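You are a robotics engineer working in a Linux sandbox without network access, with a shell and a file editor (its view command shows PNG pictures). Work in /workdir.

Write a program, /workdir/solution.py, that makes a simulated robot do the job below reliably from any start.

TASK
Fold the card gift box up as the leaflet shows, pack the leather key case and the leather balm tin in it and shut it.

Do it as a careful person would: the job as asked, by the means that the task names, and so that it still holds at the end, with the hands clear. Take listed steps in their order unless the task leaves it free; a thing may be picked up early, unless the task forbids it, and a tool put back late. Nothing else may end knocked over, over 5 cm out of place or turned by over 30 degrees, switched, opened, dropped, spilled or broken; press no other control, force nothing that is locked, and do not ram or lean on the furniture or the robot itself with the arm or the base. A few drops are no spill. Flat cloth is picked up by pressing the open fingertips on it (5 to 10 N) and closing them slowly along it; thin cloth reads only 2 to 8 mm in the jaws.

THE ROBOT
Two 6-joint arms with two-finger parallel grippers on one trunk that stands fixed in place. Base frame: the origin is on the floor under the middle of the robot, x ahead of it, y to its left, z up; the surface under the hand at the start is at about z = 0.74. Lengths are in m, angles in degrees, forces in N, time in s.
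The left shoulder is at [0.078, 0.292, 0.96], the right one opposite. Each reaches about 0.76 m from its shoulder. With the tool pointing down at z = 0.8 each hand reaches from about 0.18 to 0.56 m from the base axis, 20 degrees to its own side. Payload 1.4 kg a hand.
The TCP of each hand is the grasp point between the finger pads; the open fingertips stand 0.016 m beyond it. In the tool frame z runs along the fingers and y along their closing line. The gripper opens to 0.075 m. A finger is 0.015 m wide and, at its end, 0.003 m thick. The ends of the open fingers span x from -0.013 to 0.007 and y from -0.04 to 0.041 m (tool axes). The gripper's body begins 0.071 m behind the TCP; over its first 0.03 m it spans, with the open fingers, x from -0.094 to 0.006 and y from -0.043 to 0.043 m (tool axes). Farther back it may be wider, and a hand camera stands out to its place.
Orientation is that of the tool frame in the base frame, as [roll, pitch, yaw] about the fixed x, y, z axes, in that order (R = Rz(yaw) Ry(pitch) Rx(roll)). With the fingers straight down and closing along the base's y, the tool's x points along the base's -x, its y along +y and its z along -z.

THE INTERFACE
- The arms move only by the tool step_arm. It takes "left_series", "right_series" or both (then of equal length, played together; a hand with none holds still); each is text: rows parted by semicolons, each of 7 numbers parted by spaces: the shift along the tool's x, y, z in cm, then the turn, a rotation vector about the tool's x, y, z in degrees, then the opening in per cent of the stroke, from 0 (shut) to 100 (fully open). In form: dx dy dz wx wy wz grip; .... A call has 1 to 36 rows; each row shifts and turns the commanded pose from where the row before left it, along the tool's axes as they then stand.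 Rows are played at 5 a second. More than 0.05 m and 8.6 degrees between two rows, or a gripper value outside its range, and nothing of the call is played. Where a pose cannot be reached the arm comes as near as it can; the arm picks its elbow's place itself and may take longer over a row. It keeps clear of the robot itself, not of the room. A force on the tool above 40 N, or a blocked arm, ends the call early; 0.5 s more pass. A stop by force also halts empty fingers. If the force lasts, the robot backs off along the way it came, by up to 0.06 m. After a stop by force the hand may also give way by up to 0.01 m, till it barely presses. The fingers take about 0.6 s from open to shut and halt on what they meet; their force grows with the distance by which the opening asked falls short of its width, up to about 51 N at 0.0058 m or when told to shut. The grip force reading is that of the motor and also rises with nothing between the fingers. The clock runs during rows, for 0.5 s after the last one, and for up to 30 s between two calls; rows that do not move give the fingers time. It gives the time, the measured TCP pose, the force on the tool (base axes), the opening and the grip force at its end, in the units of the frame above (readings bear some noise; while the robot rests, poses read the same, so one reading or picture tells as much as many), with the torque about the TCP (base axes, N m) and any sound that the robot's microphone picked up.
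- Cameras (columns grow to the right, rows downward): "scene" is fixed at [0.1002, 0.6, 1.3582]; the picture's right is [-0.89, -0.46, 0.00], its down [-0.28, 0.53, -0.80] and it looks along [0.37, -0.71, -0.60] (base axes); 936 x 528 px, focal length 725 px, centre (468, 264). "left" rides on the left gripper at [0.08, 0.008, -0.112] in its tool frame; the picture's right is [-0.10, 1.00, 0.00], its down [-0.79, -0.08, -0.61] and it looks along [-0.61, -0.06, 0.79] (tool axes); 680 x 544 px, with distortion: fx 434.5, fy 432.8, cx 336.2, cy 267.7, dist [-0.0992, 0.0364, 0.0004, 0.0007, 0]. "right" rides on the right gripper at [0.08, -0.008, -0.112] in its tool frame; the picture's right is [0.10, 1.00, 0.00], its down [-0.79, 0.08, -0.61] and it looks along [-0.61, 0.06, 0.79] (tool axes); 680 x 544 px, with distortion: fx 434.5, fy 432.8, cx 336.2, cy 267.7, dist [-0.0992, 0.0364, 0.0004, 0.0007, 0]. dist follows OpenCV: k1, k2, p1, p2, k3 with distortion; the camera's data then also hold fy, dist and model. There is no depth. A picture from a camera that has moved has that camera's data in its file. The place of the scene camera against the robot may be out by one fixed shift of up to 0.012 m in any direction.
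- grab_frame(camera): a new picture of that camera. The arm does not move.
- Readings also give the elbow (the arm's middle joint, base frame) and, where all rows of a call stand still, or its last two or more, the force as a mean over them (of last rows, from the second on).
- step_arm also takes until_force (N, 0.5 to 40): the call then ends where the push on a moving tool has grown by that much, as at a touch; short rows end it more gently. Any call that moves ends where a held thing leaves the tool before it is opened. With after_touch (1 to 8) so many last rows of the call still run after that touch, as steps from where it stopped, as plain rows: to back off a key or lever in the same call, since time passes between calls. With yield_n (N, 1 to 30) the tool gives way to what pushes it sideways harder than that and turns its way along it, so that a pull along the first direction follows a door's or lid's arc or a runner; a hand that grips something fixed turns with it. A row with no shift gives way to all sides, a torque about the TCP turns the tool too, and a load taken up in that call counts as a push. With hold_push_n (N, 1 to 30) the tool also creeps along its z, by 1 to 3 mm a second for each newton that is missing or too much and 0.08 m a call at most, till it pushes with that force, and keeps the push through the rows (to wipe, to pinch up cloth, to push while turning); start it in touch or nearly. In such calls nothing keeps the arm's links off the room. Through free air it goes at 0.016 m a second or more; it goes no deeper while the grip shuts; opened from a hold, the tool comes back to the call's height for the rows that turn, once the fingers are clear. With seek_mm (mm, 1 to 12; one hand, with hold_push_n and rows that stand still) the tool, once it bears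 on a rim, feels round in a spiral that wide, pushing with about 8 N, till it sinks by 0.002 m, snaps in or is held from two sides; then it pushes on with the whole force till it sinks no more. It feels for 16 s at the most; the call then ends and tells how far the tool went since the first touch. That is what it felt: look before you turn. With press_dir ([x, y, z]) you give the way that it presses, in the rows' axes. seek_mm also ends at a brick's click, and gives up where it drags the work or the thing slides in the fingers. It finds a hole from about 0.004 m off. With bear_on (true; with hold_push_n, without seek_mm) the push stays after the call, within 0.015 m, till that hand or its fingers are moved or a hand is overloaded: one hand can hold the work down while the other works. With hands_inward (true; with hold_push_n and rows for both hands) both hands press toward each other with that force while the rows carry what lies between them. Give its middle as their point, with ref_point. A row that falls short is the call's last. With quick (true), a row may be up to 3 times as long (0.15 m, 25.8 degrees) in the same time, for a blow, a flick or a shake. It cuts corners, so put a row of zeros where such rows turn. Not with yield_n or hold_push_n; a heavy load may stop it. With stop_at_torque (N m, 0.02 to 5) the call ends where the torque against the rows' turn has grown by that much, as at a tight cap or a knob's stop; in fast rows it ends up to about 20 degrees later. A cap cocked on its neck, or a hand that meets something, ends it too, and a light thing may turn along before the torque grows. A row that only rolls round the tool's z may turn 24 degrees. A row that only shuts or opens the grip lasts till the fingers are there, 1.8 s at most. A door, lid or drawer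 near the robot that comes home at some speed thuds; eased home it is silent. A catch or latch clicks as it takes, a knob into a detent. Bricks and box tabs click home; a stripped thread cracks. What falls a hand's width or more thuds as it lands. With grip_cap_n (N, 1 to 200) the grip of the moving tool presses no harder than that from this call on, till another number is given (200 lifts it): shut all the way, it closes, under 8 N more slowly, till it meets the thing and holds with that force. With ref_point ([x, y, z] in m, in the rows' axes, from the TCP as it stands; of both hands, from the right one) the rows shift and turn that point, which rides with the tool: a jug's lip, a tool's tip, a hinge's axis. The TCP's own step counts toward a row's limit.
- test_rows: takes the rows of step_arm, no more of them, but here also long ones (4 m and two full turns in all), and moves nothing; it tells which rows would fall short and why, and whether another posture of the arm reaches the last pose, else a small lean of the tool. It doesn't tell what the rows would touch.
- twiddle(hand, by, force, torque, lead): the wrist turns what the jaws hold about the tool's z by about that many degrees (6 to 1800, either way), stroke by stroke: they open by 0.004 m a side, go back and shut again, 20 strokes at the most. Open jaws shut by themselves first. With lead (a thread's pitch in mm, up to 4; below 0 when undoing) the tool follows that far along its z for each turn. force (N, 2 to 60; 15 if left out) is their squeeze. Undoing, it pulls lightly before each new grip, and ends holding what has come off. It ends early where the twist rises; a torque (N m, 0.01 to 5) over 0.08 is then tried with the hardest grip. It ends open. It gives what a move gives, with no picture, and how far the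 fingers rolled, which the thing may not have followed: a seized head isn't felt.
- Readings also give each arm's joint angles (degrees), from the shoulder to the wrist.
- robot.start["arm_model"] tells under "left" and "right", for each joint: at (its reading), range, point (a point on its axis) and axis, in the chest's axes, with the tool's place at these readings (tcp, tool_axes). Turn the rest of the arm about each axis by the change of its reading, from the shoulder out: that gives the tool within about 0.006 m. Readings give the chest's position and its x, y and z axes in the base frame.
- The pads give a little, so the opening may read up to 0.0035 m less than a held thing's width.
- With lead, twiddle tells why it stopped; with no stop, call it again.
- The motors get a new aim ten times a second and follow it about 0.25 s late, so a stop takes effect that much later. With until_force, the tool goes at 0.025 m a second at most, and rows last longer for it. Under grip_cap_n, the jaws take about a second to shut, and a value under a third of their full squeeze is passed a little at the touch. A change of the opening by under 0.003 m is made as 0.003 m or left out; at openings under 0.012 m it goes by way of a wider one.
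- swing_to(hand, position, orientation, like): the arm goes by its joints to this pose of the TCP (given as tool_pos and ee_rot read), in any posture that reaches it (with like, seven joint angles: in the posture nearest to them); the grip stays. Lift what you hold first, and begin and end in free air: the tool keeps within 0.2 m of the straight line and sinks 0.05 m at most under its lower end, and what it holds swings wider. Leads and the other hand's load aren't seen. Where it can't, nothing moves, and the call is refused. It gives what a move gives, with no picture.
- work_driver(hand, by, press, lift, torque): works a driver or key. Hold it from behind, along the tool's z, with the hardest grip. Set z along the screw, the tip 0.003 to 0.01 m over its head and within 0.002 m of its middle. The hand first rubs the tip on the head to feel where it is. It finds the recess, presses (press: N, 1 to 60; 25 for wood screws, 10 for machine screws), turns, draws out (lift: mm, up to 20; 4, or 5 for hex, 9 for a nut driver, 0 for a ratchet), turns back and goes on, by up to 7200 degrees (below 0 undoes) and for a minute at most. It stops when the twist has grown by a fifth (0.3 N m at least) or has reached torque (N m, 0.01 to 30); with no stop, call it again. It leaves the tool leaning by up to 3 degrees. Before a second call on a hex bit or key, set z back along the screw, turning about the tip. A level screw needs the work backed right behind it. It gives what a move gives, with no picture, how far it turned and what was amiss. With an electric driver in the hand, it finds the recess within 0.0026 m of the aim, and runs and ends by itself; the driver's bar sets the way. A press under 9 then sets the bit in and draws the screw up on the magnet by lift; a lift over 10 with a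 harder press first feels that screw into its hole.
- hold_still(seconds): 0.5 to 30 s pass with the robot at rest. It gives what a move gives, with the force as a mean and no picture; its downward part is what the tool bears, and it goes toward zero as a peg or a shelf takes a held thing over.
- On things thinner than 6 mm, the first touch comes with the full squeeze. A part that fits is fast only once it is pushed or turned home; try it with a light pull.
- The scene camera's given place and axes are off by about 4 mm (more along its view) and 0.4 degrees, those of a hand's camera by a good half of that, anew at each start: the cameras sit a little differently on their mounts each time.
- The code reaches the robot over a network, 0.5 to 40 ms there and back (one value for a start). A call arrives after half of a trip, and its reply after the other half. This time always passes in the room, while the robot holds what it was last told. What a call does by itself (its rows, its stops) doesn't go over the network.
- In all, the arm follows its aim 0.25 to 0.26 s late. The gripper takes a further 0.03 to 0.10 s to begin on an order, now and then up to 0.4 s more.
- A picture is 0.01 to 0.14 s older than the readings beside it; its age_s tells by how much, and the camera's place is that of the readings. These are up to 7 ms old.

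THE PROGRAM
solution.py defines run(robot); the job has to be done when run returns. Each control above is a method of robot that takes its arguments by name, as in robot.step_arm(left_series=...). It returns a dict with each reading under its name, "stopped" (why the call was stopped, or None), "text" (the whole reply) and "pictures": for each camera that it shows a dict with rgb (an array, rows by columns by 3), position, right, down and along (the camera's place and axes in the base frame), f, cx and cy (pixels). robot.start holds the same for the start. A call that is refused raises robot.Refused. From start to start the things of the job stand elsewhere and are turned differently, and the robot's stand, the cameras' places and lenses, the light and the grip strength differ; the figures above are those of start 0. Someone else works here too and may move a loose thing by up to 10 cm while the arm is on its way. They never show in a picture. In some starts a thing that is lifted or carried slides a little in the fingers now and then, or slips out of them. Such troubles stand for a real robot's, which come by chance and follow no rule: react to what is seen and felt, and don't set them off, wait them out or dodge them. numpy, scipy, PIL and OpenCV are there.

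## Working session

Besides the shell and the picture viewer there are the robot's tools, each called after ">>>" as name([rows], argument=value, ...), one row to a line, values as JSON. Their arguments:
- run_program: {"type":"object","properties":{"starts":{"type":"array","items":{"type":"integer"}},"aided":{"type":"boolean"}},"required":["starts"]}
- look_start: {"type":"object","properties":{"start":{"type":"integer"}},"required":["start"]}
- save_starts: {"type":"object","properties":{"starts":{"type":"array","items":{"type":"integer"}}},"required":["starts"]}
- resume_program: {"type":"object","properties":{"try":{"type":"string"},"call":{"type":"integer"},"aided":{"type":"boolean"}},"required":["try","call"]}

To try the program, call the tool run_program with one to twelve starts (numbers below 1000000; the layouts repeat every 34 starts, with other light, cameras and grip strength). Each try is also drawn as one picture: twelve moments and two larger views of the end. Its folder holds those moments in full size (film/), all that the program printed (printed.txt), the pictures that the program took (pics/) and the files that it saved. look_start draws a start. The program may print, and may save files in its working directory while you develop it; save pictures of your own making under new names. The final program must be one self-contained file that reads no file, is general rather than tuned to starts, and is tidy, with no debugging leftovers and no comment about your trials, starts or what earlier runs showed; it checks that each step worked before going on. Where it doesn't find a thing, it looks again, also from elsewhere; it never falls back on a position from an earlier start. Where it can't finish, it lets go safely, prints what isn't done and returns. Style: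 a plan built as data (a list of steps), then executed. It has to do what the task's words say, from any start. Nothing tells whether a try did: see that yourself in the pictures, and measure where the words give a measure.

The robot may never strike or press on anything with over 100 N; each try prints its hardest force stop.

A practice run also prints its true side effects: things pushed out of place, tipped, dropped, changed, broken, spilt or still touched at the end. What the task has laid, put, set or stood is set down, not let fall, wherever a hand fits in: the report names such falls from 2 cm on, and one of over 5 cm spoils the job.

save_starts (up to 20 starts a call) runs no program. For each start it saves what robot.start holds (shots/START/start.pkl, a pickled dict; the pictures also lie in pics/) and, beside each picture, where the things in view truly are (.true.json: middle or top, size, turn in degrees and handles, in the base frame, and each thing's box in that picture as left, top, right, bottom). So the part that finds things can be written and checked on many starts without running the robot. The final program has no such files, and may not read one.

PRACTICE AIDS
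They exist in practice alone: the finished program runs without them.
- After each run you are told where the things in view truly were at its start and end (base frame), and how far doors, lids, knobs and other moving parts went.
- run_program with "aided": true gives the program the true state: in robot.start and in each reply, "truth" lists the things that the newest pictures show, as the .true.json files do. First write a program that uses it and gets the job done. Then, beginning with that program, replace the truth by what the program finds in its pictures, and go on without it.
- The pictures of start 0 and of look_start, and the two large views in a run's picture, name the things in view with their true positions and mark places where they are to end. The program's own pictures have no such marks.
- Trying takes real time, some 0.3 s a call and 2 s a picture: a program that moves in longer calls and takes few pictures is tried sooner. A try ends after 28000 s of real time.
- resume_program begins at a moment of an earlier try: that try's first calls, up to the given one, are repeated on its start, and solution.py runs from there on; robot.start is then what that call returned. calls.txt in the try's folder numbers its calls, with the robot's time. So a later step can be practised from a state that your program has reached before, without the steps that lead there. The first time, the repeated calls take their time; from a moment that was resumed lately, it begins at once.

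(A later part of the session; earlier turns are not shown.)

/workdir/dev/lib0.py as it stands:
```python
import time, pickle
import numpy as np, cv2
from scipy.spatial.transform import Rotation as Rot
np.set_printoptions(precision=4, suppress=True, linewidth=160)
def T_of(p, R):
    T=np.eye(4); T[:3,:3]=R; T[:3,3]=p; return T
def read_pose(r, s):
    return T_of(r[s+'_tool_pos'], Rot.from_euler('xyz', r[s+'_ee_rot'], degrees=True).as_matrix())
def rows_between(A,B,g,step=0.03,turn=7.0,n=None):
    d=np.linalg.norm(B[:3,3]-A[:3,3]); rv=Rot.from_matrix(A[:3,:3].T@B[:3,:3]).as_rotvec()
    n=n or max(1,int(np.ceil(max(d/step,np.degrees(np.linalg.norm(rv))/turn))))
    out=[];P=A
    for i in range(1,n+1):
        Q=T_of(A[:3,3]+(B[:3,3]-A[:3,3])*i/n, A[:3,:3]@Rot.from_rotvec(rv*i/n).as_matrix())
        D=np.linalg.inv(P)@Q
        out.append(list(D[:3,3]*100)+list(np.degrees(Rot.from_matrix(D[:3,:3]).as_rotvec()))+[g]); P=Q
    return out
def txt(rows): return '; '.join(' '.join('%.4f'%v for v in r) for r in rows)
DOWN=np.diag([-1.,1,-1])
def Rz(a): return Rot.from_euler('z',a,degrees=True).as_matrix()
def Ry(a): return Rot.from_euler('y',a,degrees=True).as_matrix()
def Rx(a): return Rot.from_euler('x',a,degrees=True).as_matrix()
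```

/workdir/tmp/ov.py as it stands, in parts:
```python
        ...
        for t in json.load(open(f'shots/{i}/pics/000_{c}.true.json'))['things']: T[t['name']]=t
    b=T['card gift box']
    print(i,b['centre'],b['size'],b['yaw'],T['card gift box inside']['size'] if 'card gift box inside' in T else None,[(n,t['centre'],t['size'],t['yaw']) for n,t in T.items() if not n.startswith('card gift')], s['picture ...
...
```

View /workdir/runs/003_start7/film.png

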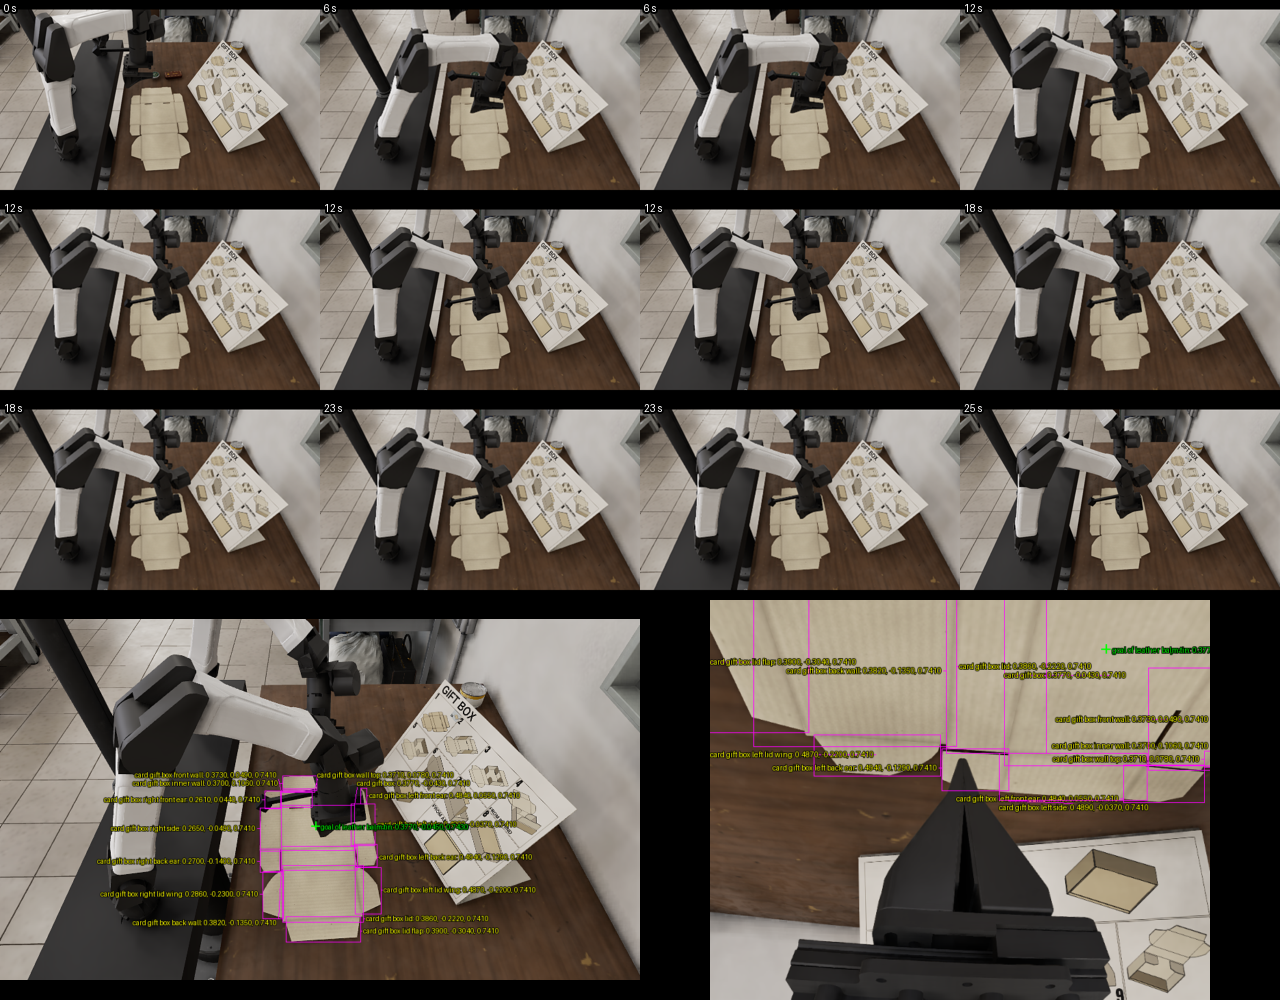

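```bash
cd /workdir; python3 -c "
import cv2,numpy as np
d='runs/003_start7/pics/'
a=[cv2.imread(d+f) for f in ['008_right.png','012_right.png','015_left.png']]
cv2.imwrite('tmp/a.png',np.hstack(a))
s=cv2.imread('shots/0/pics/000_scene.png')
import pickle
s=pickle.load(open('shots/0/start.pkl','rb'))['pictures']['scene']['rgb'][0:330,340:740,::-1]
s2=pickle.load(open('shots/13/start.pkl','rb'))['pictures']['scene']['rgb'][0:330,0:400,::-1]
g=lambda s:(255*(s/255.)**0.5).astype(np.uint8)
cv2.imwrite('tmp/b.png',cv2.resize(g(np.hstack([s,s2])),None,fx=2.2,fy=2.2,interpolation=cv2.INTER_CUBIC))
"
```

```text
(no output)
```

View /workdir/tmp/a.png

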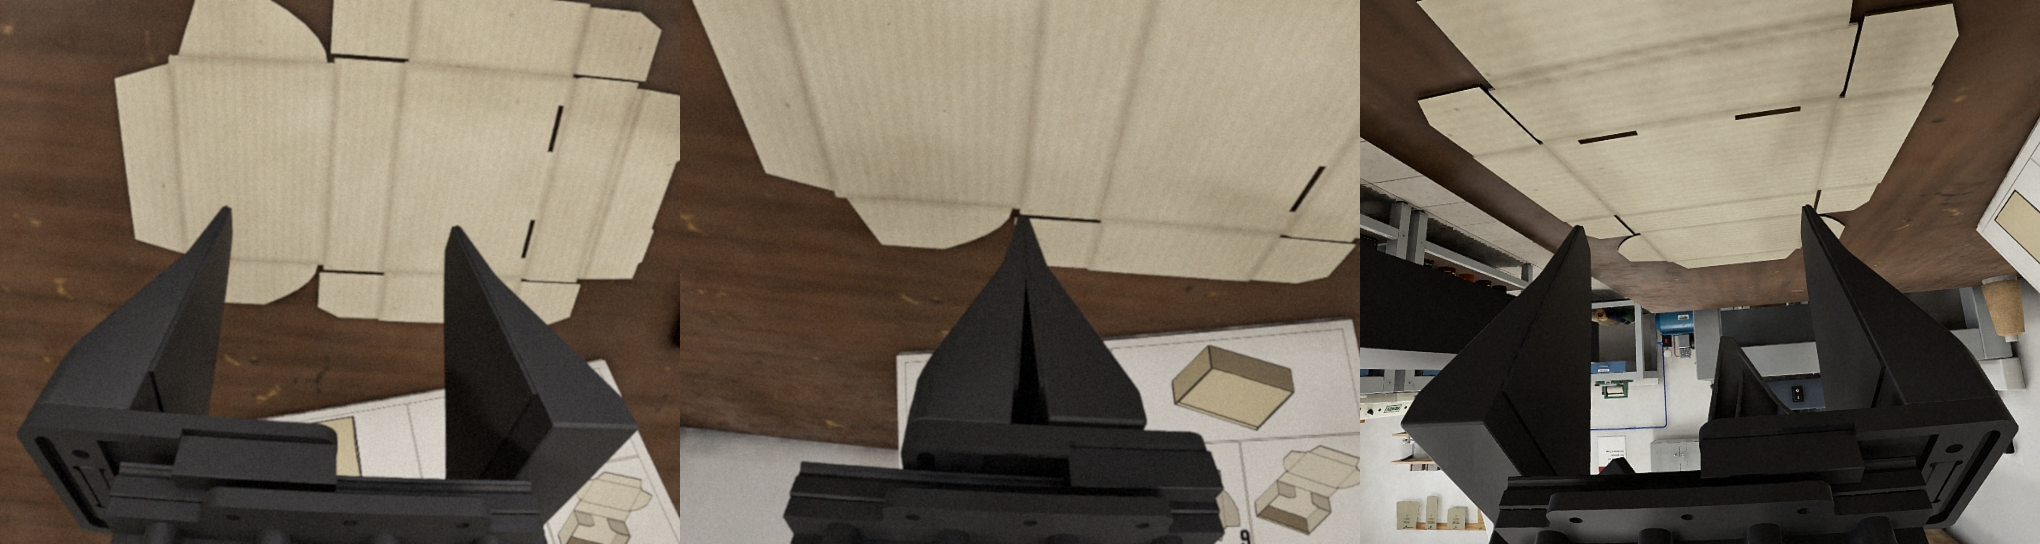

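View /workdir/tmp/b.png

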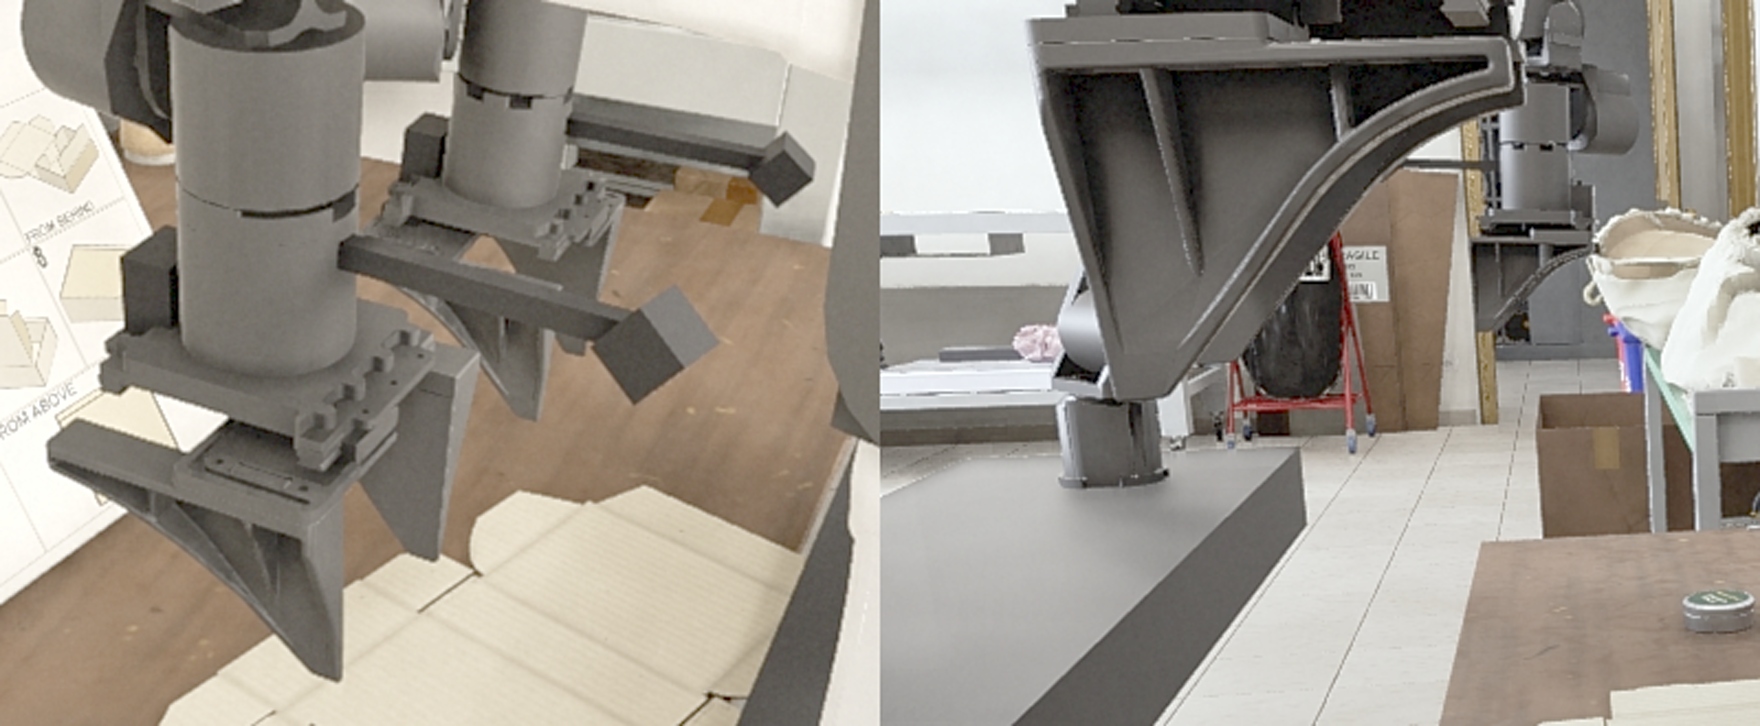

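```bash
cd /workdir; cat > dev/util.py <<'E'
import pickle,json,numpy as np,cv2
def load(i): return pickle.load(open(f'/workdir/shots/{i}/start.pkl','rb'))
def truth(i):
    T={}
    for c in ['scene','left','right']:
        for t in json.load(open(f'/workdir/shots/{i}/pics/000_{c}.true.json'))['things']: T[t['name']]=t
    return T
def loadpic(base):
    p=json.load(open(base+'.json')); p['rgb']=cv2.imread(base+'.png')[:,:,::-1].copy(); return p
def proj(p,X):
    X=np.asarray(X,float)-np.array(p['position'])
    x=X@np.array(p['right']);y=X@np.array(p['down']);z=X@np.array(p['along'])
    x=x/z;y=y/z
    if 'dist' in p:
        k1,k2,p1,p2,k3=p['dist'];r=x*x+y*y;s=1+k1*r+k2*r*r+k3*r**3
        x,y=x*s+2*p1*x*y+p2*(r+2*x*x),y*s+p1*(r+2*y*y)+2*p2*x*y
    return np.stack([p['f']*x+p['cx'],p.get('fy',p['f'])*y+p['cy']],-1)
E
cat > tmp/rect.py <<'E'
import sys; sys.path.insert(0,'dev')
from util import *
S=3
X,Y=np.meshgrid(np.arange(-190*S,300*S)/S,np.arange(-155*S,155*S)/S)  # cols: boxY ; rows: boxX
acc=[];ref=None
for i in [7,3,8,32,22,6,15,25,27,4,33,11,10]:
    s=load(i);b=truth(i)['card gift box'];a=np.radians(b['yaw'])
    bx,by=Y/1000,X/1000
    P=np.stack([b['centre'][0]+np.cos(a)*bx-np.sin(a)*by,b['centre'][1]+np.sin(a)*bx+np.cos(a)*by,0*bx+0.743],-1)
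    p=s['pictures']['scene'];uv=proj(p,P).astype(np.float32)-0.5
    im=cv2.remap(p['rgb'][:,:,::-1],uv[...,0],uv[...,1],cv2.INTER_CUBIC)
    g=im[...,1].astype(np.float32);g/=np.median(g[400:500,500:700]);g=np.clip(g,0,1.1)
    if ref is None: ref=g
    W=np.eye(2,3,dtype=np.float32)
    for sg in (15,4):
        cc,W=cv2.findTransformECC(cv2.GaussianBlur(ref,(0,0),sg),cv2.GaussianBlur(g,(0,0),sg),W,cv2.MOTION_EUCLIDEAN,(3,60,1e-6),None,1)
    print(i,cc,W[:,2]/S,np.degrees(W[1,0]))
    acc.append(cv2.warpAffine(g,W,g.shape[::-1],flags=cv2.INTER_LINEAR|cv2.WARP_INVERSE_MAP))
m=np.median(acc,0);np.save('tmp/mean.npy',m)
v=cv2.cvtColor(np.clip(m*230,0,255).astype(np.uint8),cv2.COLOR_GRAY2BGR)
for y in range(-180,300,20): cv2.line(v,((y+190)*S,0),((y+190)*S,12),(0,255,255));cv2.putText(v,str(y),((y+190)*S-12,25),0,.4,(0,255,255))
for x in range(-140,150,20): cv2.line(v,(0,(x+155)*S),(12,(x+155)*S),(0,255,255));cv2.putText(v,str(x),(14,(x+155)*S+4),0,.4,(0,255,255))
cv2.imwrite('tmp/a.png',v)
E
python3 tmp/rect.py
```

```text
7 1.0000000009242205 [ 4.9853139e-11 -5.8771166e-10] 7.916593e-11
3 0.9308925415487372 [8.7342415 3.1095197] -0.30337796
8 0.9820608809055371 [ 9.527119 13.192145] -0.07032497
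32 0.9395550467922641 [-7.6643925 12.122295 ] -0.5975945
22 0.7477954520602734 [-5.284225   5.2915063] -0.5835627
6 0.9672719121591863 [8.835702 5.084207] -0.6278134
15 0.779429429369567 [12.671737  7.202067] -0.67175907
25 0.9375011813912921 [14.40796    1.1853235] -0.8496162
27 0.8580040354562489 [21.168613  4.470407] -0.9694497
4 0.9768439024968507 [ 2.2565186 11.598812 ] -0.025989313
33 0.9677728698186143 [6.1608443 4.599872 ] -0.43130755
11 0.851152393609887 [15.321092 11.029578] -0.26099503
10 0.8916663673708505 [29.7227    -5.7055125] 0.1579322
```

View /workdir/tmp/a.png

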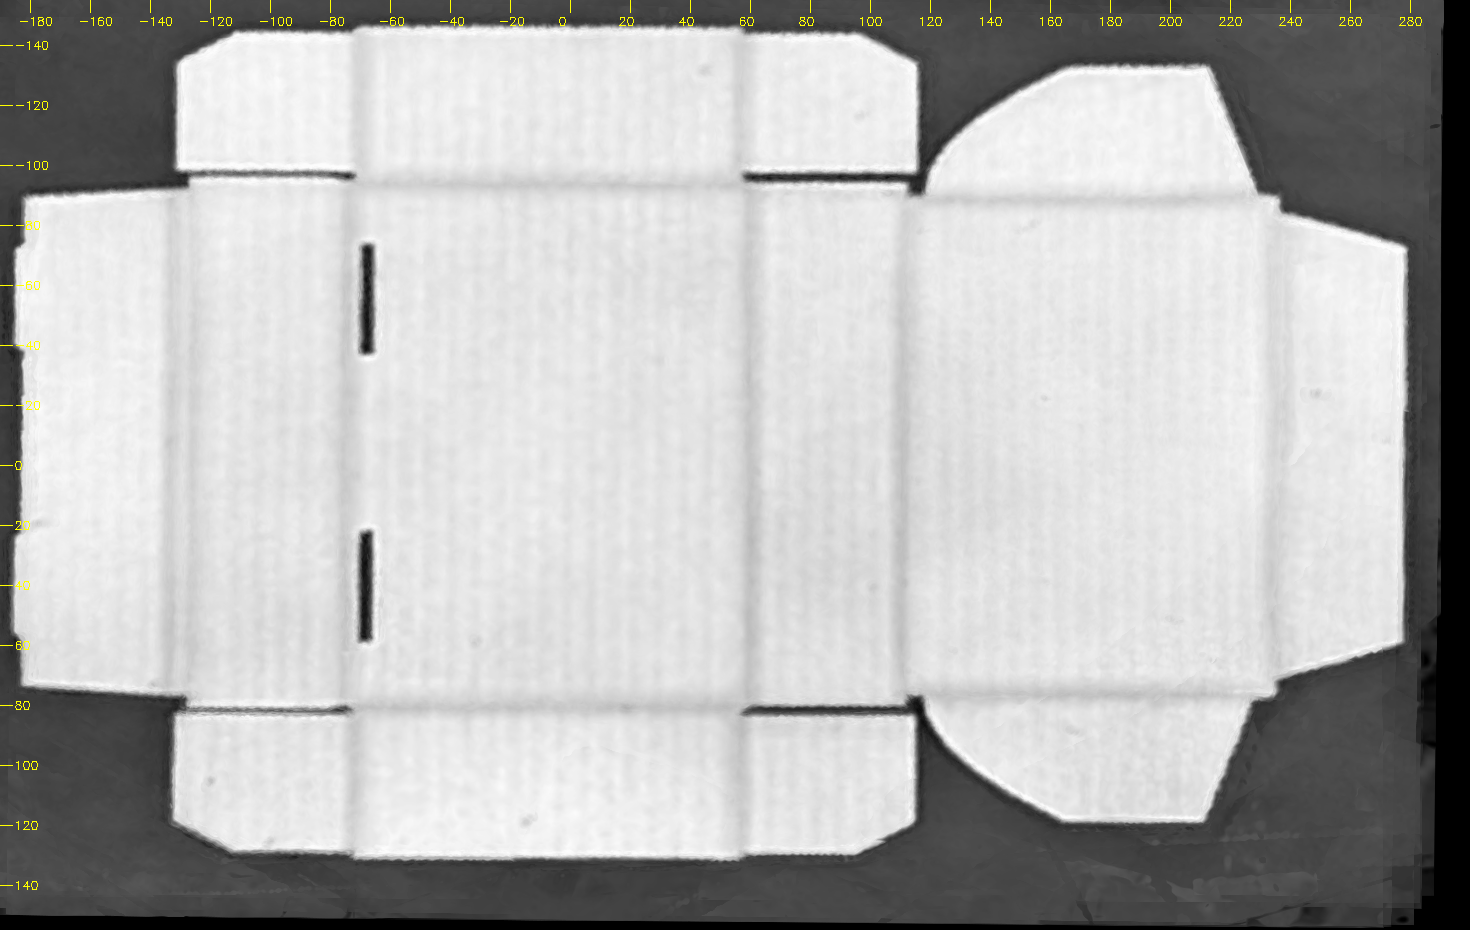

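```bash
cd /workdir; cat > dev/kin.py <<'E'
SHOULDER_Z, YAW_X, YAW_Y, SHOULDER_OUT = 0.96, 0.06, 0.30, 0.02
UPPER, FORE, FORE_BEND, WRIST = 0.264, 0.2522, np.radians(13.76), 0.0739
WRIST_IN_TOOL = np.array([-0.0441, 0.0, -0.1664])
LIMITS = np.array([[-148, 173], [-88, 118], [2, 175], [-88, 88], [2, 178], [-118, 118]], float)
SIGN = {'left': 1.0, 'right': -1.0}
def frames(side, q):
    s = SIGN[side]
    T = T_of([YAW_X, s*YAW_Y, SHOULDER_Z], Rz(-s*q[0])); out=[T]
    T = T @ T_of([SHOULDER_OUT,0,0], Ry(q[1])); out.append(T)
    T = T @ T_of([0,0,UPPER], Ry(q[2])); out.append(T)
    T = T @ T_of([-FORE*np.sin(FORE_BEND),0,FORE*np.cos(FORE_BEND)], Ry(q[3])); out.append(T)
    T = T @ T_of([0,0,WRIST], Rx(-s*(q[4]-90))); out.append(T)
    T = T @ T_of([0,0,0], Rz(-s*q[5])); out.append(T)
    out.append(T @ T_of(-WRIST_IN_TOOL, np.eye(3)))
    return out
def fk(side,q): return frames(side,q)[-1]
def ik(side, T):
    s = SIGN[side]
    w = T[:3,3] + T[:3,:3] @ WRIST_IN_TOOL - [YAW_X, s*YAW_Y, SHOULDER_Z]
    az = np.arctan2(w[1], w[0])
    R = Rz(-np.degrees(az)) @ T[:3,:3]
    pitch = np.arctan2(R[0,2], R[2,2]) % (2*np.pi)
    lean = np.arcsin(np.clip(-R[1,2],-1,1))
    roll = np.arctan2(R[1,0], R[1,1])
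    a = np.hypot(w[0], w[1]) - SHOULDER_OUT - WRIST*np.sin(pitch); b = w[2] - WRIST*np.cos(pitch)
    d = np.hypot(a,b)
    c = (d*d-UPPER**2-FORE**2)/(2*UPPER*FORE)
    bend = np.arccos(np.clip(c,-1,1))
    q2 = np.arctan2(a,b) - np.arctan2(FORE*np.sin(bend), UPPER+FORE*np.cos(bend))
    q3 = bend + FORE_BEND
    q = np.degrees([-s*az, q2, q3, pitch-q2-q3, np.pi/2 - s*lean, -s*roll])
    spare = min((q-LIMITS[:,0]).min(), (LIMITS[:,1]-q).min(), (UPPER+FORE-0.004-d)*1000)
    return q, spare
def joints(r,s): return np.array(r[s+'_joint angles'])[[0,1,3,4,5,6]]
E
cat dev/lib0.py dev/kin.py > tmp/k.py; cat >> tmp/k.py <<'E'
import sys; sys.path.insert(0,'dev')
from util import *
rs=[load(i) for i in (0,2,9,13)]
rs.append({'left_tool_pos': [0.3796, 0.1019, 0.8506],'left_ee_rot': [-179.7, 39.6, 90.6],'left_joint angles': [21.5, 19.2, 0.0, 116.1, 27.8, 53.6, -62.4],'right_tool_pos': [0.3888, -0.1439, 0.866],'right_ee_rot': [179.7, 13.9, 180.0],'right_joint angles': [25.1, 21.4, 0.0, 104.6, 41.2, 95.6, 24.5]})
for r in rs:
  for s in ('left','right'):
    P=read_pose(r,s);F=fk(s,joints(r,s))
    print(s,(F[:3,3]-P[:3,3])*1000,np.degrees(Rot.from_matrix(F[:3,:3]@P[:3,:3].T).as_rotvec()),ik(s,P)[0]-joints(r,s))
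E
python3 tmp/k.py
```

```text
left [-0.1764  0.0715 -0.1782] [ 0.0155  0.0772 -0.0001] [ 0.0088 -0.0213 -0.0325 -0.0235  0.0155  0.0089]
right [-0.1425 -0.3665 -0.4399] [-0.0999  0.0716 -0.1024] [ 0.0283 -0.0352 -0.0684 -0.0095 -0.0465 -0.0748]
left [-0.4102  0.139  -0.2629] [0.0206 0.0254 0.0022] [ 0.0394  0.0487 -0.1341  0.0773 -0.0313  0.0374]
right [-0.097  -0.1031  0.1463] [ 0.0252 -0.0141 -0.0013] [ 0.0435  0.0052  0.0303 -0.0369  0.0289  0.0422]
left [-0.212  -0.0213  0.2905] [0.0141 0.0005 0.0027] [ 0.0144  0.0509 -0.0067 -0.035  -0.0107  0.0118]
right [-0.2264 -0.366   0.1723] [-0.06   -0.0494 -0.0021] [ 0.0662  0.073  -0.0322  0.0313 -0.0306  0.0642]
left [-0.3801 -0.1507 -0.4192] [-0.0601  0.0216  0.0019] [ 0.0339  0.0334 -0.1464  0.0578  0.0318  0.0318]
right [-0.0203  0.2069 -0.1501] [-0.0177  0.031  -0.0017] [-0.0504  0.0136 -0.055   0.022  -0.0307 -0.0518]
left [-0.5879  0.1172 -0.1972] [-0.0333  0.08   -0.0134] [ 0.0107  0.0362 -0.108   0.0055  0.0647  0.0069]
right [0.0767 0.1247 0.1595] [ 0.0116 -0.0492 -0.0639] [-0.0171  0.0287 -0.0037  0.0171 -0.028  -0.0771]
```

```bash
cd /workdir; sed -i 's/\[-0.0441, 0.0, -0.1664\]/[-0.0439, 0.0, -0.1664]/' dev/kin.py; cat > dev/e2.py <<'E'
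CAM={'left':np.array([0.08,0.008,-0.112]),'right':np.array([0.08,-0.008,-0.112])}
def run(robot):
    r=robot.start; log=[]
    box=[t for t in r['truth'] if t['name']=='card gift box'][0]; c=np.array(box['centre'])
    cmd={s:read_pose(r,s) for s in ('left','right')}
    def goq(s,T,g=100):
        q0=ik(s,cmd[s])[0];q1=ik(s,T)[0]
        n=int(np.ceil(max(np.abs(q1-q0).max()/4.0,np.linalg.norm(T[:3,3]-cmd[s][:3,3])/0.03,1)))
        rows=[];P=cmd[s]
        for i in range(1,n+1):
            Q=fk(s,q0+(q1-q0)*i/n); rows+=rows_between(P,Q,g,0.045,8.3); P=Q
        rows+=[[0]*6+[g]]
        for k in range(0,len(rows),36):
            r=robot.step_arm(**{s+'_series':txt(rows[k:k+36])})
        cmd[s]=T
        P=read_pose(r,s)
        print(s,'t',r['t'],'err',(P[:3,3]-T[:3,3])*1000,np.degrees(Rot.from_matrix(P[:3,:3]@T[:3,:3].T).as_rotvec()),r[s+'_ft_force'],r['stopped'])
        if np.linalg.norm(P[:3,3]-T[:3,3])>0.012: cmd[s]=P; print(r['text'])
        return r
    park={s:T_of([0.2,0.5*SIGN[s],0.95],Rz(50*SIGN[s])@DOWN) for s in SIGN}
    for s in SIGN: goq(s,park[s])
    rng=np.random.default_rng(int(c[0]*1000))
    pts=np.array([[0,0.04,.016],[0,-.04,.016],[-.094,.06,-.071],[-.094,-.06,-.071],[.095,0,-.1]])
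    for s in SIGN:
        P=[]
        while len(P)<16:
            q=np.array([rng.uniform(0,70),rng.uniform(0,70),rng.uniform(30,130),rng.uniform(0,85),rng.uniform(55,125),rng.uniform(-112,112)])
            T=fk(s,q); W=pts@T[:3,:3].T+T[:3,3]
            if T[2,2]>-0.65 or W[:,2].min()<0.81 or W[:,2].min()>0.90 or W[:,0].max()>c[0]+0.13 or W[:,0].min()<0.2 or ik(s,T)[1]<3: continue
            o=T[:3,3]+T[:3,:3]@CAM[s]; d=T[:3,:3]@np.array([-0.4,0,0.92])
            if d[2]>-0.55: continue
            hit=o+d*(0.74-o[2])/d[2]
            if np.linalg.norm((hit-c)[:2])>0.09: continue
            P.append(q)
        cur=ik(s,cmd[s])[0]
        up=fk(s,P[0]); 
        while P:
            k=int(np.argmin([np.abs(q-cur).max() for q in P])); cur=P.pop(k)
            r=goq(s,fk(s,cur))
            g=robot.grab_frame(camera=s)
            log.append(dict(side=s,reply={k:v for k,v in r.items() if k!='pictures'},pic=g['pictures'][s],truth=g['truth'],cmd=cmd[s]))
        goq(s,park[s])
    g=robot.grab_frame(camera='scene')
    pickle.dump(dict(log=log,box=box,scene=g['pictures']['scene']),open('cal.pkl','wb'))
E
cat dev/lib0.py dev/kin.py dev/e2.py > solution.py
```

```text
(no output)
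```

>>> run_program(starts=[7,8,14], aided=true)

```text
start 7: the program ran to its end; ended at 104 s after 69 calls; force stops 0; side effects: none; picture: runs/004_start7/film.png
truly, at the start (base frame, m): card gift box middle [0.377, -0.043, 0.741], turned -177.0 degrees; leather key case middle [0.469, 0.227, 0.75], turned -172.0 degrees; card gift box inside top [0.377, -0.045, 0.743], turned -177.0 degrees; leather balm tin middle [0.362, 0.222, 0.75], turned -115.0 degrees; card gift box right side middle [0.265, -0.049, 0.741], turned to -0.0 degrees (shut 90.0, open 0.0); card gift box right back ear middle [0.27, -0.14, 0.741], turned to 0.0 degrees (shut 90.0, open 0.0); card gift box right front ear middle [0.261, 0.044, 0.741], turned to -0.0 degrees (shut 90.0, open 0.0); card gift box back wall middle [0.382, -0.135, 0.741], turned to -0.0 degrees (shut 90.0, open 0.0); card gift box right lid wing middle [0.286, -0.23, 0.741], turned to 0.0 degrees (shut 90.0, open 0.0); card gift box front wall middle [0.373, 0.049, 0.741], turned to -0.0 degrees (shut 90.0, open 0.0); card gift box lid middle [0.386, -0.222, 0.741], turned to -0.0 degrees (shut 90.0, open 0.0); card gift box wall top middle [0.371, 0.078, 0.741], turned to -0.0 degrees (shut 90.0, open 0.0); card gift box inner wall middle [0.37, 0.106, 0.741], turned to -0.0 degrees (shut 90.0, open 0.0); card gift box left side middle [0.489, -0.037, 0.741], turned to -0.0 degrees (shut 90.0, open 0.0); card gift box left back ear middle [0.494, -0.129, 0.741], turned to 0.0 degrees (shut 90.0, open 0.0); card gift box lid flap middle [0.39, -0.304, 0.741], turned to 0.0 degrees (shut 90.0, open 0.0)
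truly, at the end (base frame, m): card gift box middle [0.377, -0.043, 0.741], turned -177.0 degrees; leather key case middle [0.469, 0.227, 0.75], turned -172.0 degrees; card gift box inside top [0.377, -0.045, 0.743], turned -177.0 degrees; leather balm tin middle [0.362, 0.222, 0.75], turned -115.0 degrees; card gift box lid flap middle [0.39, -0.304, 0.741], turned to 0.0 degrees (shut 90.0, open 0.0); card gift box right lid wing middle [0.286, -0.23, 0.741], turned to 0.0 degrees (shut 90.0, open 0.0); card gift box lid middle [0.386, -0.222, 0.741], turned to -0.0 degrees (shut 90.0, open 0.0); card gift box right back ear middle [0.27, -0.14, 0.741], turned to 0.0 degrees (shut 90.0, open 0.0); card gift box left lid wing middle [0.487, -0.22, 0.741], turned to 0.0 degrees (shut 90.0, open 0.0); card gift box back wall middle [0.382, -0.135, 0.741], turned to -0.0 degrees (shut 90.0, open 0.0)
truly, parts that move: card gift box right side turns from 90 (shut) to 0 (open) degrees: -0 at the start, -0 to -0 on the way, -0 at the end; card gift box right back ear turns from 90 (shut) to 0 (open) degrees: 0 at the start, 0 to 0 on the way, 0 at the end; card gift box right front ear turns from 90 (shut) to 0 (open) degrees: -0 at the start, -0 to -0 on the way, -0 at the end; card gift box back wall turns from 90 (shut) to 0 (open) degrees: -0 at the start, -0 to -0 on the way, -0 at the end; card gift box right lid wing turns from 90 (shut) to 0 (open) degrees: 0 at the start, 0 to 0 on the way, 0 at the end; card gift box front wall turns from 90 (shut) to 0 (open) degrees: -0 at the start, -0 to -0 on the way, -0 at the end; card gift box lid turns from 90 (shut) to 0 (open) degrees: -0 at the start, -0 to -0 on the way, -0 at the end; card gift box wall top turns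 from 90 (shut) to 0 (open) degrees: -0 at the start, -0 to -0 on the way, -0 at the end
5.3 err [-0.574   0.1841 -2.9897] [0.1439 0.5161 0.4299] [2.1, -3.3, 0.2] None
left t 27.9 err [-0.3058  0.712  -0.6541] [ 0.5701 -0.0246 -0.1135] [2.3, -6.2, 0.9] None
left t 30.5 err [-0.7161  1.8803  0.3044] [ 0.3406 -0.2464 -0.194 ] [-1.8, 1.5, -0.6] None
left t 33.3 err [-0.7403  1.104   1.2977] [-0.4337 -0.1189 -0.1988] [-3.3, 2.1, -0.7] None
left t 37.3 err [-0.2362 -0.4441 -2.6471] [ 0.661   0.2455 -0.5294] [2.1, -0.9, 0.2] None
left t 41.1 err [-0.9069  1.0015 -0.0252] [ 0.1339 -0.717  -0.3646] [-2.2, 0.1, 0.6] None
left t 42.9 err [-0.7014  0.9184 -0.4938] [0.112  0.754  0.0475] [2.0, -0.6, 0.5] None
left t 44.3 err [ 0.1983  0.591  -1.415 ] [-0.088   0.2621 -0.3754] [1.8, -0.4, -0.5] None
left t 46.1 err [ 0.5034  0.8532 -1.1763] [ 0.4629  0.0665 -0.2809] [2.2, -0.9, -0.6] None
left t 49.7 err [-0.0805  2.8635  1.6802] [-0.1351  0.1426 -0.1662] [-0.3, 3.3, -0.8] None
left t 56.1 err [ 0.3  2.2 -0.3] [0.3337 0.2421 0.0003] [2.2, 1.4, 0.6] None
right t 60.6 err [-0.8824 -1.4586  0.7434] [-0.1943 -0.1252  0.2743] [-1.2, -0.6, -0.1] None
right t 61.8 err [-3.2615 -0.5942 -1.9564] [0.3541 0.5179 0.4022] [0.8, -0.2, -1.3] None
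right t 64.2 err [-1.1081 -1.1875  1.7504] [ 0.5448 -0.3246 -0.3845] [-2.9, -1.3, -0.2] None
right t 65.8 err [-3.6003  0.1585 -3.7589] [-0.6367  0.6403 -0.0959] [-0.9, -1.0, -1.8] None
right t 67.6 err [-0.1384  0.9845 -0.539 ] [ 0.1045  0.1649 -0.389 ] [1.7, 1.1, 0.5] None
right t 70.0 err [-0.8509 -0.7881  2.5423] [ 0.321  0.096 -0.048] [-0.1, 1.2, 0.8] None
right t 72.6 err [1.8823 0.9861 0.6234] [-0.0805 -0.0846  0.1261] [2.2, 1.7, 0.6] None
right t 74.2 err [-1.7951 -1.8996  1.0981] [ 0.2007  0.2781 -0.2083] [-1.3, -1.8, 0.1] None
right t 76.8 err [-1.1619  0.4561 -1.107 ] [-0.2342  0.1221  0.0431] [-1.0, 0.7, 0.0] None
right t 78.6 err [ 0.1942 -0.0335 -0.565 ] [ 0.339   0.4709 -0.1968] [-3.0, -1.7, 0.1] None
right t 80.2 err [-1.186   0.8214 -3.0746] [-0.1317  0.2655  0.3007] [1.8, 0.9, -0.9] None
right t 84.0 err [ 0.7627 -1.1522  1.5468] [ 0.3545 -0.3916  0.3648] [-3.2, -1.7, -1.3] None
right t 87.4 err [0.6218 0.1151 2.4988] [0.4291 0.3974 0.1984] [-3.4, -3.4, 0.6] None
right t 94.2 err [ 0.2037 -1.2198 -2.4277] [-0.5749  0.3481  0.2106] [2.4, 1.9, 0.1] None
right t 96.4 err [-1.9216  2.1552 -1.3735] [-0.1641 -0.046   0.6631] [0.6, 1.1, -0.3] None
right t 98.6 err [-0.6901  0.0359 -2.7963] [-0.1121  0.0435 -0.0492] [3.1, 1.4, 1.2] None
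right t 103.6 err [ 3.3 -1.  -1. ] [-0.0884 -0.2054  0.3002] [4.4, -4.1, 1.6] None

start 8: the program ran to its end; ended at 117 s after 71 calls; force stops 0; side effects: none; picture: runs/004_start8/film.png
truly, at the start (base frame, m): card gift box middle [0.407, -0.038, 0.741], turned -170.0 degrees; leather key case middle [0.516, 0.215, 0.75], turned 30.0 degrees; card gift box inside top [0.407, -0.04, 0.743], turned -170.0 degrees; leather balm tin middle [0.405, 0.184, 0.75], turned -80.0 degrees; card gift box inner wall middle [0.381, 0.109, 0.741], turned to -0.0 degrees (shut 90.0, open 0.0); card gift box wall top middle [0.386, 0.081, 0.741], turned to -0.0 degrees (shut 90.0, open 0.0); card gift box lid flap middle [0.452, -0.296, 0.741], turned to 0.0 degrees (shut 90.0, open 0.0); card gift box front wall middle [0.391, 0.053, 0.741], turned to -0.0 degrees (shut 90.0, open 0.0); card gift box right front ear middle [0.28, 0.033, 0.741], turned to -0.0 degrees (shut 90.0, open 0.0); card gift box right lid wing middle [0.339, -0.235, 0.741], turned to 0.0 degrees (shut 90.0, open 0.0); card gift box left front ear middle [0.501, 0.072, 0.741], turned to -0.0 degrees (shut 90.0, open 0.0); card gift box lid middle [0.438, -0.215, 0.741], turned to -0.0 degrees (shut 90.0, open 0.0); card gift box right side middle [0.296, -0.058, 0.741], turned to -0.0 degrees (shut 90.0, open 0.0); card gift box left side middle [0.517, -0.019, 0.741], turned to -0.0 degrees (shut 90.0, open 0.0); card gift box right back ear middle [0.312, -0.148, 0.741], turned to 0.0 degrees (shut 90.0, open 0.0); card gift box left lid wing middle [0.538, -0.2, 0.741], turned to 0.0 degrees (shut 90.0, open 0.0)
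truly, at the end (base frame, m): card gift box middle [0.407, -0.038, 0.741], turned -170.0 degrees; leather key case middle [0.516, 0.215, 0.75], turned 30.0 degrees; card gift box inside top [0.407, -0.04, 0.743], turned -170.0 degrees; leather balm tin middle [0.405, 0.184, 0.75], turned -80.0 degrees; card gift box right lid wing middle [0.339, -0.235, 0.741], turned to 0.0 degrees (shut 90.0, open 0.0); card gift box lid flap middle [0.452, -0.296, 0.741], turned to 0.0 degrees (shut 90.0, open 0.0); card gift box right back ear middle [0.312, -0.148, 0.741], turned to 0.0 degrees (shut 90.0, open 0.0); card gift box lid middle [0.438, -0.215, 0.741], turned to -0.0 degrees (shut 90.0, open 0.0)
truly, parts that move: card gift box inner wall turns from 90 (shut) to 0 (open) degrees: -0 at the start, -0 to -0 on the way, -0 at the end; card gift box wall top turns from 90 (shut) to 0 (open) degrees: -0 at the start, -0 to -0 on the way, -0 at the end; card gift box lid flap turns from 90 (shut) to 0 (open) degrees: 0 at the start, 0 to 0 on the way, 0 at the end; card gift box front wall turns from 90 (shut) to 0 (open) degrees: -0 at the start, -0 to -0 on the way, -0 at the end; card gift box right front ear turns from 90 (shut) to 0 (open) degrees: -0 at the start, -0 to -0 on the way, -0 at the end; card gift box right lid wing turns from 90 (shut) to 0 (open) degrees: 0 at the start, 0 to 0 on the way, 0 at the end; card gift box left front ear turns from 90 (shut) to 0 (open) degrees: -0 at the start, -0 to -0 on the way, -0 at the end; card gift box lid turns from 90 (shut) to 0 (open) degrees: -0 at the start, -0 to -0 on the way, -0 at the end
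 [ 1.1118 -2.6003 -0.8369] [ 0.1376 -0.0922  0.1406] [2.6, -2.0, -0.1] None
left t 27.0 err [ 0.0085  0.976  -0.8355] [0.128  0.4411 0.3375] [3.4, -3.2, -0.1] None
left t 28.9 err [-0.7178  0.8227  0.3433] [-0.444   0.197   0.4521] [-1.4, 3.1, -0.5] None
left t 30.5 err [-0.9851  1.886   1.7688] [ 0.1924  0.2336 -0.2104] [0.2, 3.3, -0.4] None
left t 32.6 err [-0.3083  0.6846  1.3926] [-0.3233  0.1793  0.5144] [-2.9, 6.6, 0.6] None
left t 35.6 err [-1.0925 -0.2817 -0.6417] [ 0.2929  0.0497 -0.0604] [2.5, -6.9, 1.0] None
left t 38.3 err [-1.8091  0.7177  1.5213] [-0.0633 -0.2534  0.2503] [-1.5, 0.9, -1.0] None
left t 40.1 err [-1.5314 -1.5135 -0.8159] [0.0371 0.5918 0.0978] [2.3, -2.5, -0.4] None
left t 42.2 err [ 0.0748  0.3939 -0.0973] [-0.1304  0.4362  0.0315] [1.9, -1.6, 0.1] None
left t 53.5 err [0.8426 0.837  1.6756] [ 0.0176  0.0875 -0.15  ] [-2.1, 4.5, 0.1] None
left t 60.0 err [ 1.4  1.2 -0.5] [ 0.3983  0.3184 -0.0996] [1.8, 1.9, 0.5] None
right t 64.2 err [ 1.0622 -1.7414 -1.4913] [-0.3541  0.099  -0.3099] [2.3, -0.9, 0.0] None
right t 66.0 err [-0.4824 -0.5176  0.5876] [ 0.5637  0.0564 -0.5887] [-2.2, -1.0, 0.4] None
right t 68.1 err [-0.5093 -0.3915 -1.2411] [ 0.0344  0.3109 -0.2919] [3.5, 3.3, 1.6] None
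right t 69.9 err [-0.0369 -3.1727  0.2326] [ 0.0489 -0.0242 -0.5386] [-1.5, -1.5, 0.4] None
right t 72.2 err [-0.4243  0.17   -0.2297] [ 0.1482 -0.252  -0.3235] [-2.5, -2.1, -0.7] None
right t 74.2 err [-0.8084 -1.9513  0.3602] [0.2155 0.2184 0.0397] [-1.3, -3.0, -0.7] None
right t 77.1 err [ 0.277   0.1998 -0.5565] [-0.4873  0.0615  0.2289] [1.9, 2.1, 0.2] None
right t 79.5 err [ 1.2356 -2.422   0.0342] [-0.0267 -0.3854 -0.0511] [-0.8, -3.2, -0.2] None
right t 81.2 err [ 0.467 -0.114  0.026] [-0.0934 -0.3317 -0.4339] [-3.0, -3.7, -1.2] None
right t 84.6 err [-0.3151  0.8387 -1.4479] [-0.5926  0.2994 -0.0357] [2.0, 0.7, -1.3] None
right t 89.1 err [ 0.3267 -0.7433 -1.1364] [0.0496 0.2218 0.1741] [2.5, 2.1, -0.4] None
right t 92.1 err [ 0.1322 -1.3563  0.1949] [0.4402 0.0764 0.0569] [-1.3, -3.4, -0.2] None
right t 94.6 err [ 0.0768 -0.2396 -2.5027] [-0.5829  0.1891  0.3648] [3.7, 2.1, 0.8] None
right t 96.8 err [1.1605 0.7831 1.8412] [-0.1209 -0.1945 -0.0456] [-0.5, 0.2, 1.3] None
right t 107.9 err [ 0.2911 -0.4829 -0.5758] [ 0.2861  0.2622 -0.3603] [0.2, -0.5, -0.4] None
right t 110.2 err [ 1.0925 -0.6097  0.3555] [ 0.5311  0.1802 -0.5639] [-2.0, -10.7, 1.0] None
right t 117.0 err [ 0.  -0.4 -0.8] [-0.117   0.2938  0.3003] [0.1, -0.5, -0.4] None

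start 14: the program ran to its end; ended at 110 s after 70 calls; force stops 0; side effects: none; picture: runs/004_start14/film.png
truly, at the start (base frame, m): card gift box middle [0.431, -0.07, 0.741], turned -174.0 degrees; leather key case middle [0.534, 0.201, 0.75], turned 120.0 degrees; card gift box inside top [0.431, -0.072, 0.743], turned -174.0 degrees; leather balm tin middle [0.417, 0.195, 0.75], turned -72.0 degrees; card gift box right side middle [0.32, -0.082, 0.741], turned to -0.0 degrees (shut 90.0, open 0.0); card gift box right back ear middle [0.329, -0.173, 0.741], turned to 0.0 degrees (shut 90.0, open 0.0); card gift box right front ear middle [0.31, 0.01, 0.741], turned to -0.0 degrees (shut 90.0, open 0.0); card gift box right lid wing middle [0.35, -0.262, 0.741], turned to 0.0 degrees (shut 90.0, open 0.0); card gift box back wall middle [0.441, -0.162, 0.741], turned to -0.0 degrees (shut 90.0, open 0.0); card gift box front wall middle [0.421, 0.022, 0.741], turned to -0.0 degrees (shut 90.0, open 0.0); card gift box lid middle [0.45, -0.248, 0.741], turned to -0.0 degrees (shut 90.0, open 0.0); card gift box wall top middle [0.418, 0.05, 0.741], turned to -0.0 degrees (shut 90.0, open 0.0); card gift box inner wall middle [0.415, 0.079, 0.741], turned to -0.0 degrees (shut 90.0, open 0.0); card gift box left side middle [0.543, -0.058, 0.741], turned to -0.0 degrees (shut 90.0, open 0.0); card gift box lid flap middle [0.459, -0.33, 0.741], turned to 0.0 degrees (shut 90.0, open 0.0); card gift box left back ear middle [0.552, -0.149, 0.741], turned to 0.0 degrees (shut 90.0, open 0.0)
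truly, at the end (base frame, m): card gift box middle [0.431, -0.07, 0.741], turned -174.0 degrees; leather key case middle [0.534, 0.201, 0.75], turned 120.0 degrees; card gift box inside top [0.431, -0.072, 0.743], turned -174.0 degrees; leather balm tin middle [0.417, 0.195, 0.75], turned -72.0 degrees; card gift box right lid wing middle [0.35, -0.262, 0.741], turned to 0.0 degrees (shut 90.0, open 0.0); card gift box lid flap middle [0.459, -0.33, 0.741], turned to 0.0 degrees (shut 90.0, open 0.0); card gift box right back ear middle [0.329, -0.173, 0.741], turned to 0.0 degrees (shut 90.0, open 0.0); card gift box lid middle [0.45, -0.248, 0.741], turned to -0.0 degrees (shut 90.0, open 0.0); card gift box back wall middle [0.441, -0.162, 0.741], turned to -0.0 degrees (shut 90.0, open 0.0)
truly, parts that move: card gift box right side turns from 90 (shut) to 0 (open) degrees: -0 at the start, -0 to -0 on the way, -0 at the end; card gift box right back ear turns from 90 (shut) to 0 (open) degrees: 0 at the start, 0 to 0 on the way, 0 at the end; card gift box right front ear turns from 90 (shut) to 0 (open) degrees: -0 at the start, -0 to -0 on the way, -0 at the end; card gift box right lid wing turns from 90 (shut) to 0 (open) degrees: 0 at the start, 0 to 0 on the way, 0 at the end; card gift box back wall turns from 90 (shut) to 0 (open) degrees: -0 at the start, -0 to -0 on the way, -0 at the end; card gift box front wall turns from 90 (shut) to 0 (open) degrees: -0 at the start, -0 to -0 on the way, -0 at the end; card gift box lid turns from 90 (shut) to 0 (open) degrees: -0 at the start, -0 to -0 on the way, -0 at the end; card gift box wall top turns from 90 (shut) to 0 (open) degrees: -0 at the start, -0 to -0 on the way, -0 at the end
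] None
right t 74.0 err [ 1.3953 -1.4955 -0.3711] [-0.5811 -0.4532  0.5799] [1.3, 0.3, 0.2] None
right t 78.2 err [ 0.1516 -1.1379  2.9906] [ 0.3899 -0.6147 -0.1942] [0.1, 1.6, 0.0] None
right t 79.9 err [1.0995 1.0557 4.4127] [ 0.0317 -1.0281  0.3591] [-5.0, -4.4, 0.0] None
right t 81.9 err [1.2042 0.0906 0.0388] [-0.4196 -0.4633  0.5433] [-2.2, -0.9, -1.2] None
right t 91.8 err [11.7015  7.7116  1.0244] [ 2.0516 -2.8213  0.3344] [-6.6, -5.9, -2.5] None
t: 91.8
left_tool_pos: [0.2007, 0.4998, 0.949]
left_ee_rot: [-179.8, 0.0, -130.6]
left_ft_force: [2.4, 0.0, 0.4]
left_moment: [0.0, -0.04, -0.04]
left_finger_gap: 0.075
left_grip_force: 0.1
left_joint angles: [-54.1, 3.9, 0.0, 107.6, 68.5, 89.8, -4.7]
left_elbow: [0.0819, 0.3309, 1.223]
right_tool_pos: [0.4675, -0.0087, 0.8363]
right_ee_rot: [-170.4, 20.9, 160.7]
right_ft_force: [-6.6, -5.9, -2.5]
right_moment: [0.29, -0.32, 0.03]
right_finger_gap: 0.075
right_grip_force: 0.0
right_joint angles: [38.9, 64.7, 0.0, 37.6, 75.0, 112.7, 59.4]
right_elbow: [0.2609, -0.137, 1.0729]
right joints allow a turn about the tool's z of: [50.0, -20.0]
chest position: [0.0001, -0.0001, 0.9599]
chest axes: [[1.0, 0.0, 0.0], [0.0, 1.0, 0.0], [0.0, 0.0, 1.0]]
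right t 95.1 err [-6.7955 -6.5369  0.0964] [-2.947   2.6802  0.0574] [2.3, 3.6, -0.2] None
right t 96.5 err [-8.0436 -5.8481  8.0644] [-1.9377  1.7473 -0.089 ] [-1.1, -0.2, 0.9] None
t: 96.5
left_tool_pos: [0.2006, 0.4997, 0.949]
left_ee_rot: [-179.8, 0.0, -130.6]
left_ft_force: [-0.3, 0.6, 0.0]
left_moment: [0.02, -0.08, -0.02]
left_finger_gap: 0.075
left_grip_force: 0.0
left_joint angles: [-54.1, 3.9, 0.0, 107.6, 68.5, 89.8, -4.7]
left_elbow: [0.0819, 0.3309, 1.223]
right_tool_pos: [0.3726, -0.0251, 0.8714]
right_ee_rot: [176.2, 3.6, 114.9]
right_ft_force: [-1.1, -0.2, 0.9]
right_moment: [-0.07, -0.06, -0.01]
right_finger_gap: 0.075
right_grip_force: 0.1
right_joint angles: [37.1, 30.1, 0.0, 90.8, 56.1, 94.3, 102.0]
right_elbow: [0.1821, -0.2079, 1.188]
right joints allow a turn about the tool's z of: [10.0, -230.0]
chest position: [0.0001, -0.0001, 0.9599]
chest axes: [[1.0, 0.0, 0.0], [0.0, 1.0, 0.0], [0.0, 0.0, 1.0]]
right t 97.8 err [-3.3628  0.4065 -2.18  ] [0.0205 0.558  0.3416] [-3.3, -1.4, -0.4] None
right t 100.8 err [-0.947  -0.1623 -3.8728] [-0.4713  0.6005  0.0006] [1.7, 1.2, 0.6] None
right t 103.5 err [-2.5332  0.0272 -5.0274] [-0.0364  0.8058  0.5462] [2.3, 0.2, -0.9] None
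right t 109.9 err [ 0.8  0.8 -2.4] [0.4077 0.6032 0.0012] [-0.2, 0.3, -1.5] None
```

```bash
cd /workdir; ls runs; ls runs/*_start8
```

```text
003_start7
004_start14
004_start7
004_start8
cal.pkl
calls.txt
film
film.png
pics
printed.txt
solution.py
```

```bash
cd /workdir; python3 -c "
import cv2,numpy as np,pickle
d=pickle.load(open('runs/004_start8/cal.pkl','rb'))['log']
ims=[cv2.resize(l['pic']['rgb'][:,:,::-1],(340,272),interpolation=cv2.INTER_AREA) for l in d[::2][:15]]
a=np.vstack([np.hstack(ims[k*5:k*5+5]) for k in range(3)])
cv2.imwrite('tmp/a.png',a)
print(d[0]['pic'].keys(), d[0]['pic']['f'],d[0]['pic']['dist'])
"
```

```text
dict_keys(['position', 'right', 'down', 'along', 'f', 'cx', 'cy', 'fy', 'dist', 'model', 'age_s', 'rgb']) 434.5 [-0.0992  0.0364  0.0004  0.0007  0.    ]
```

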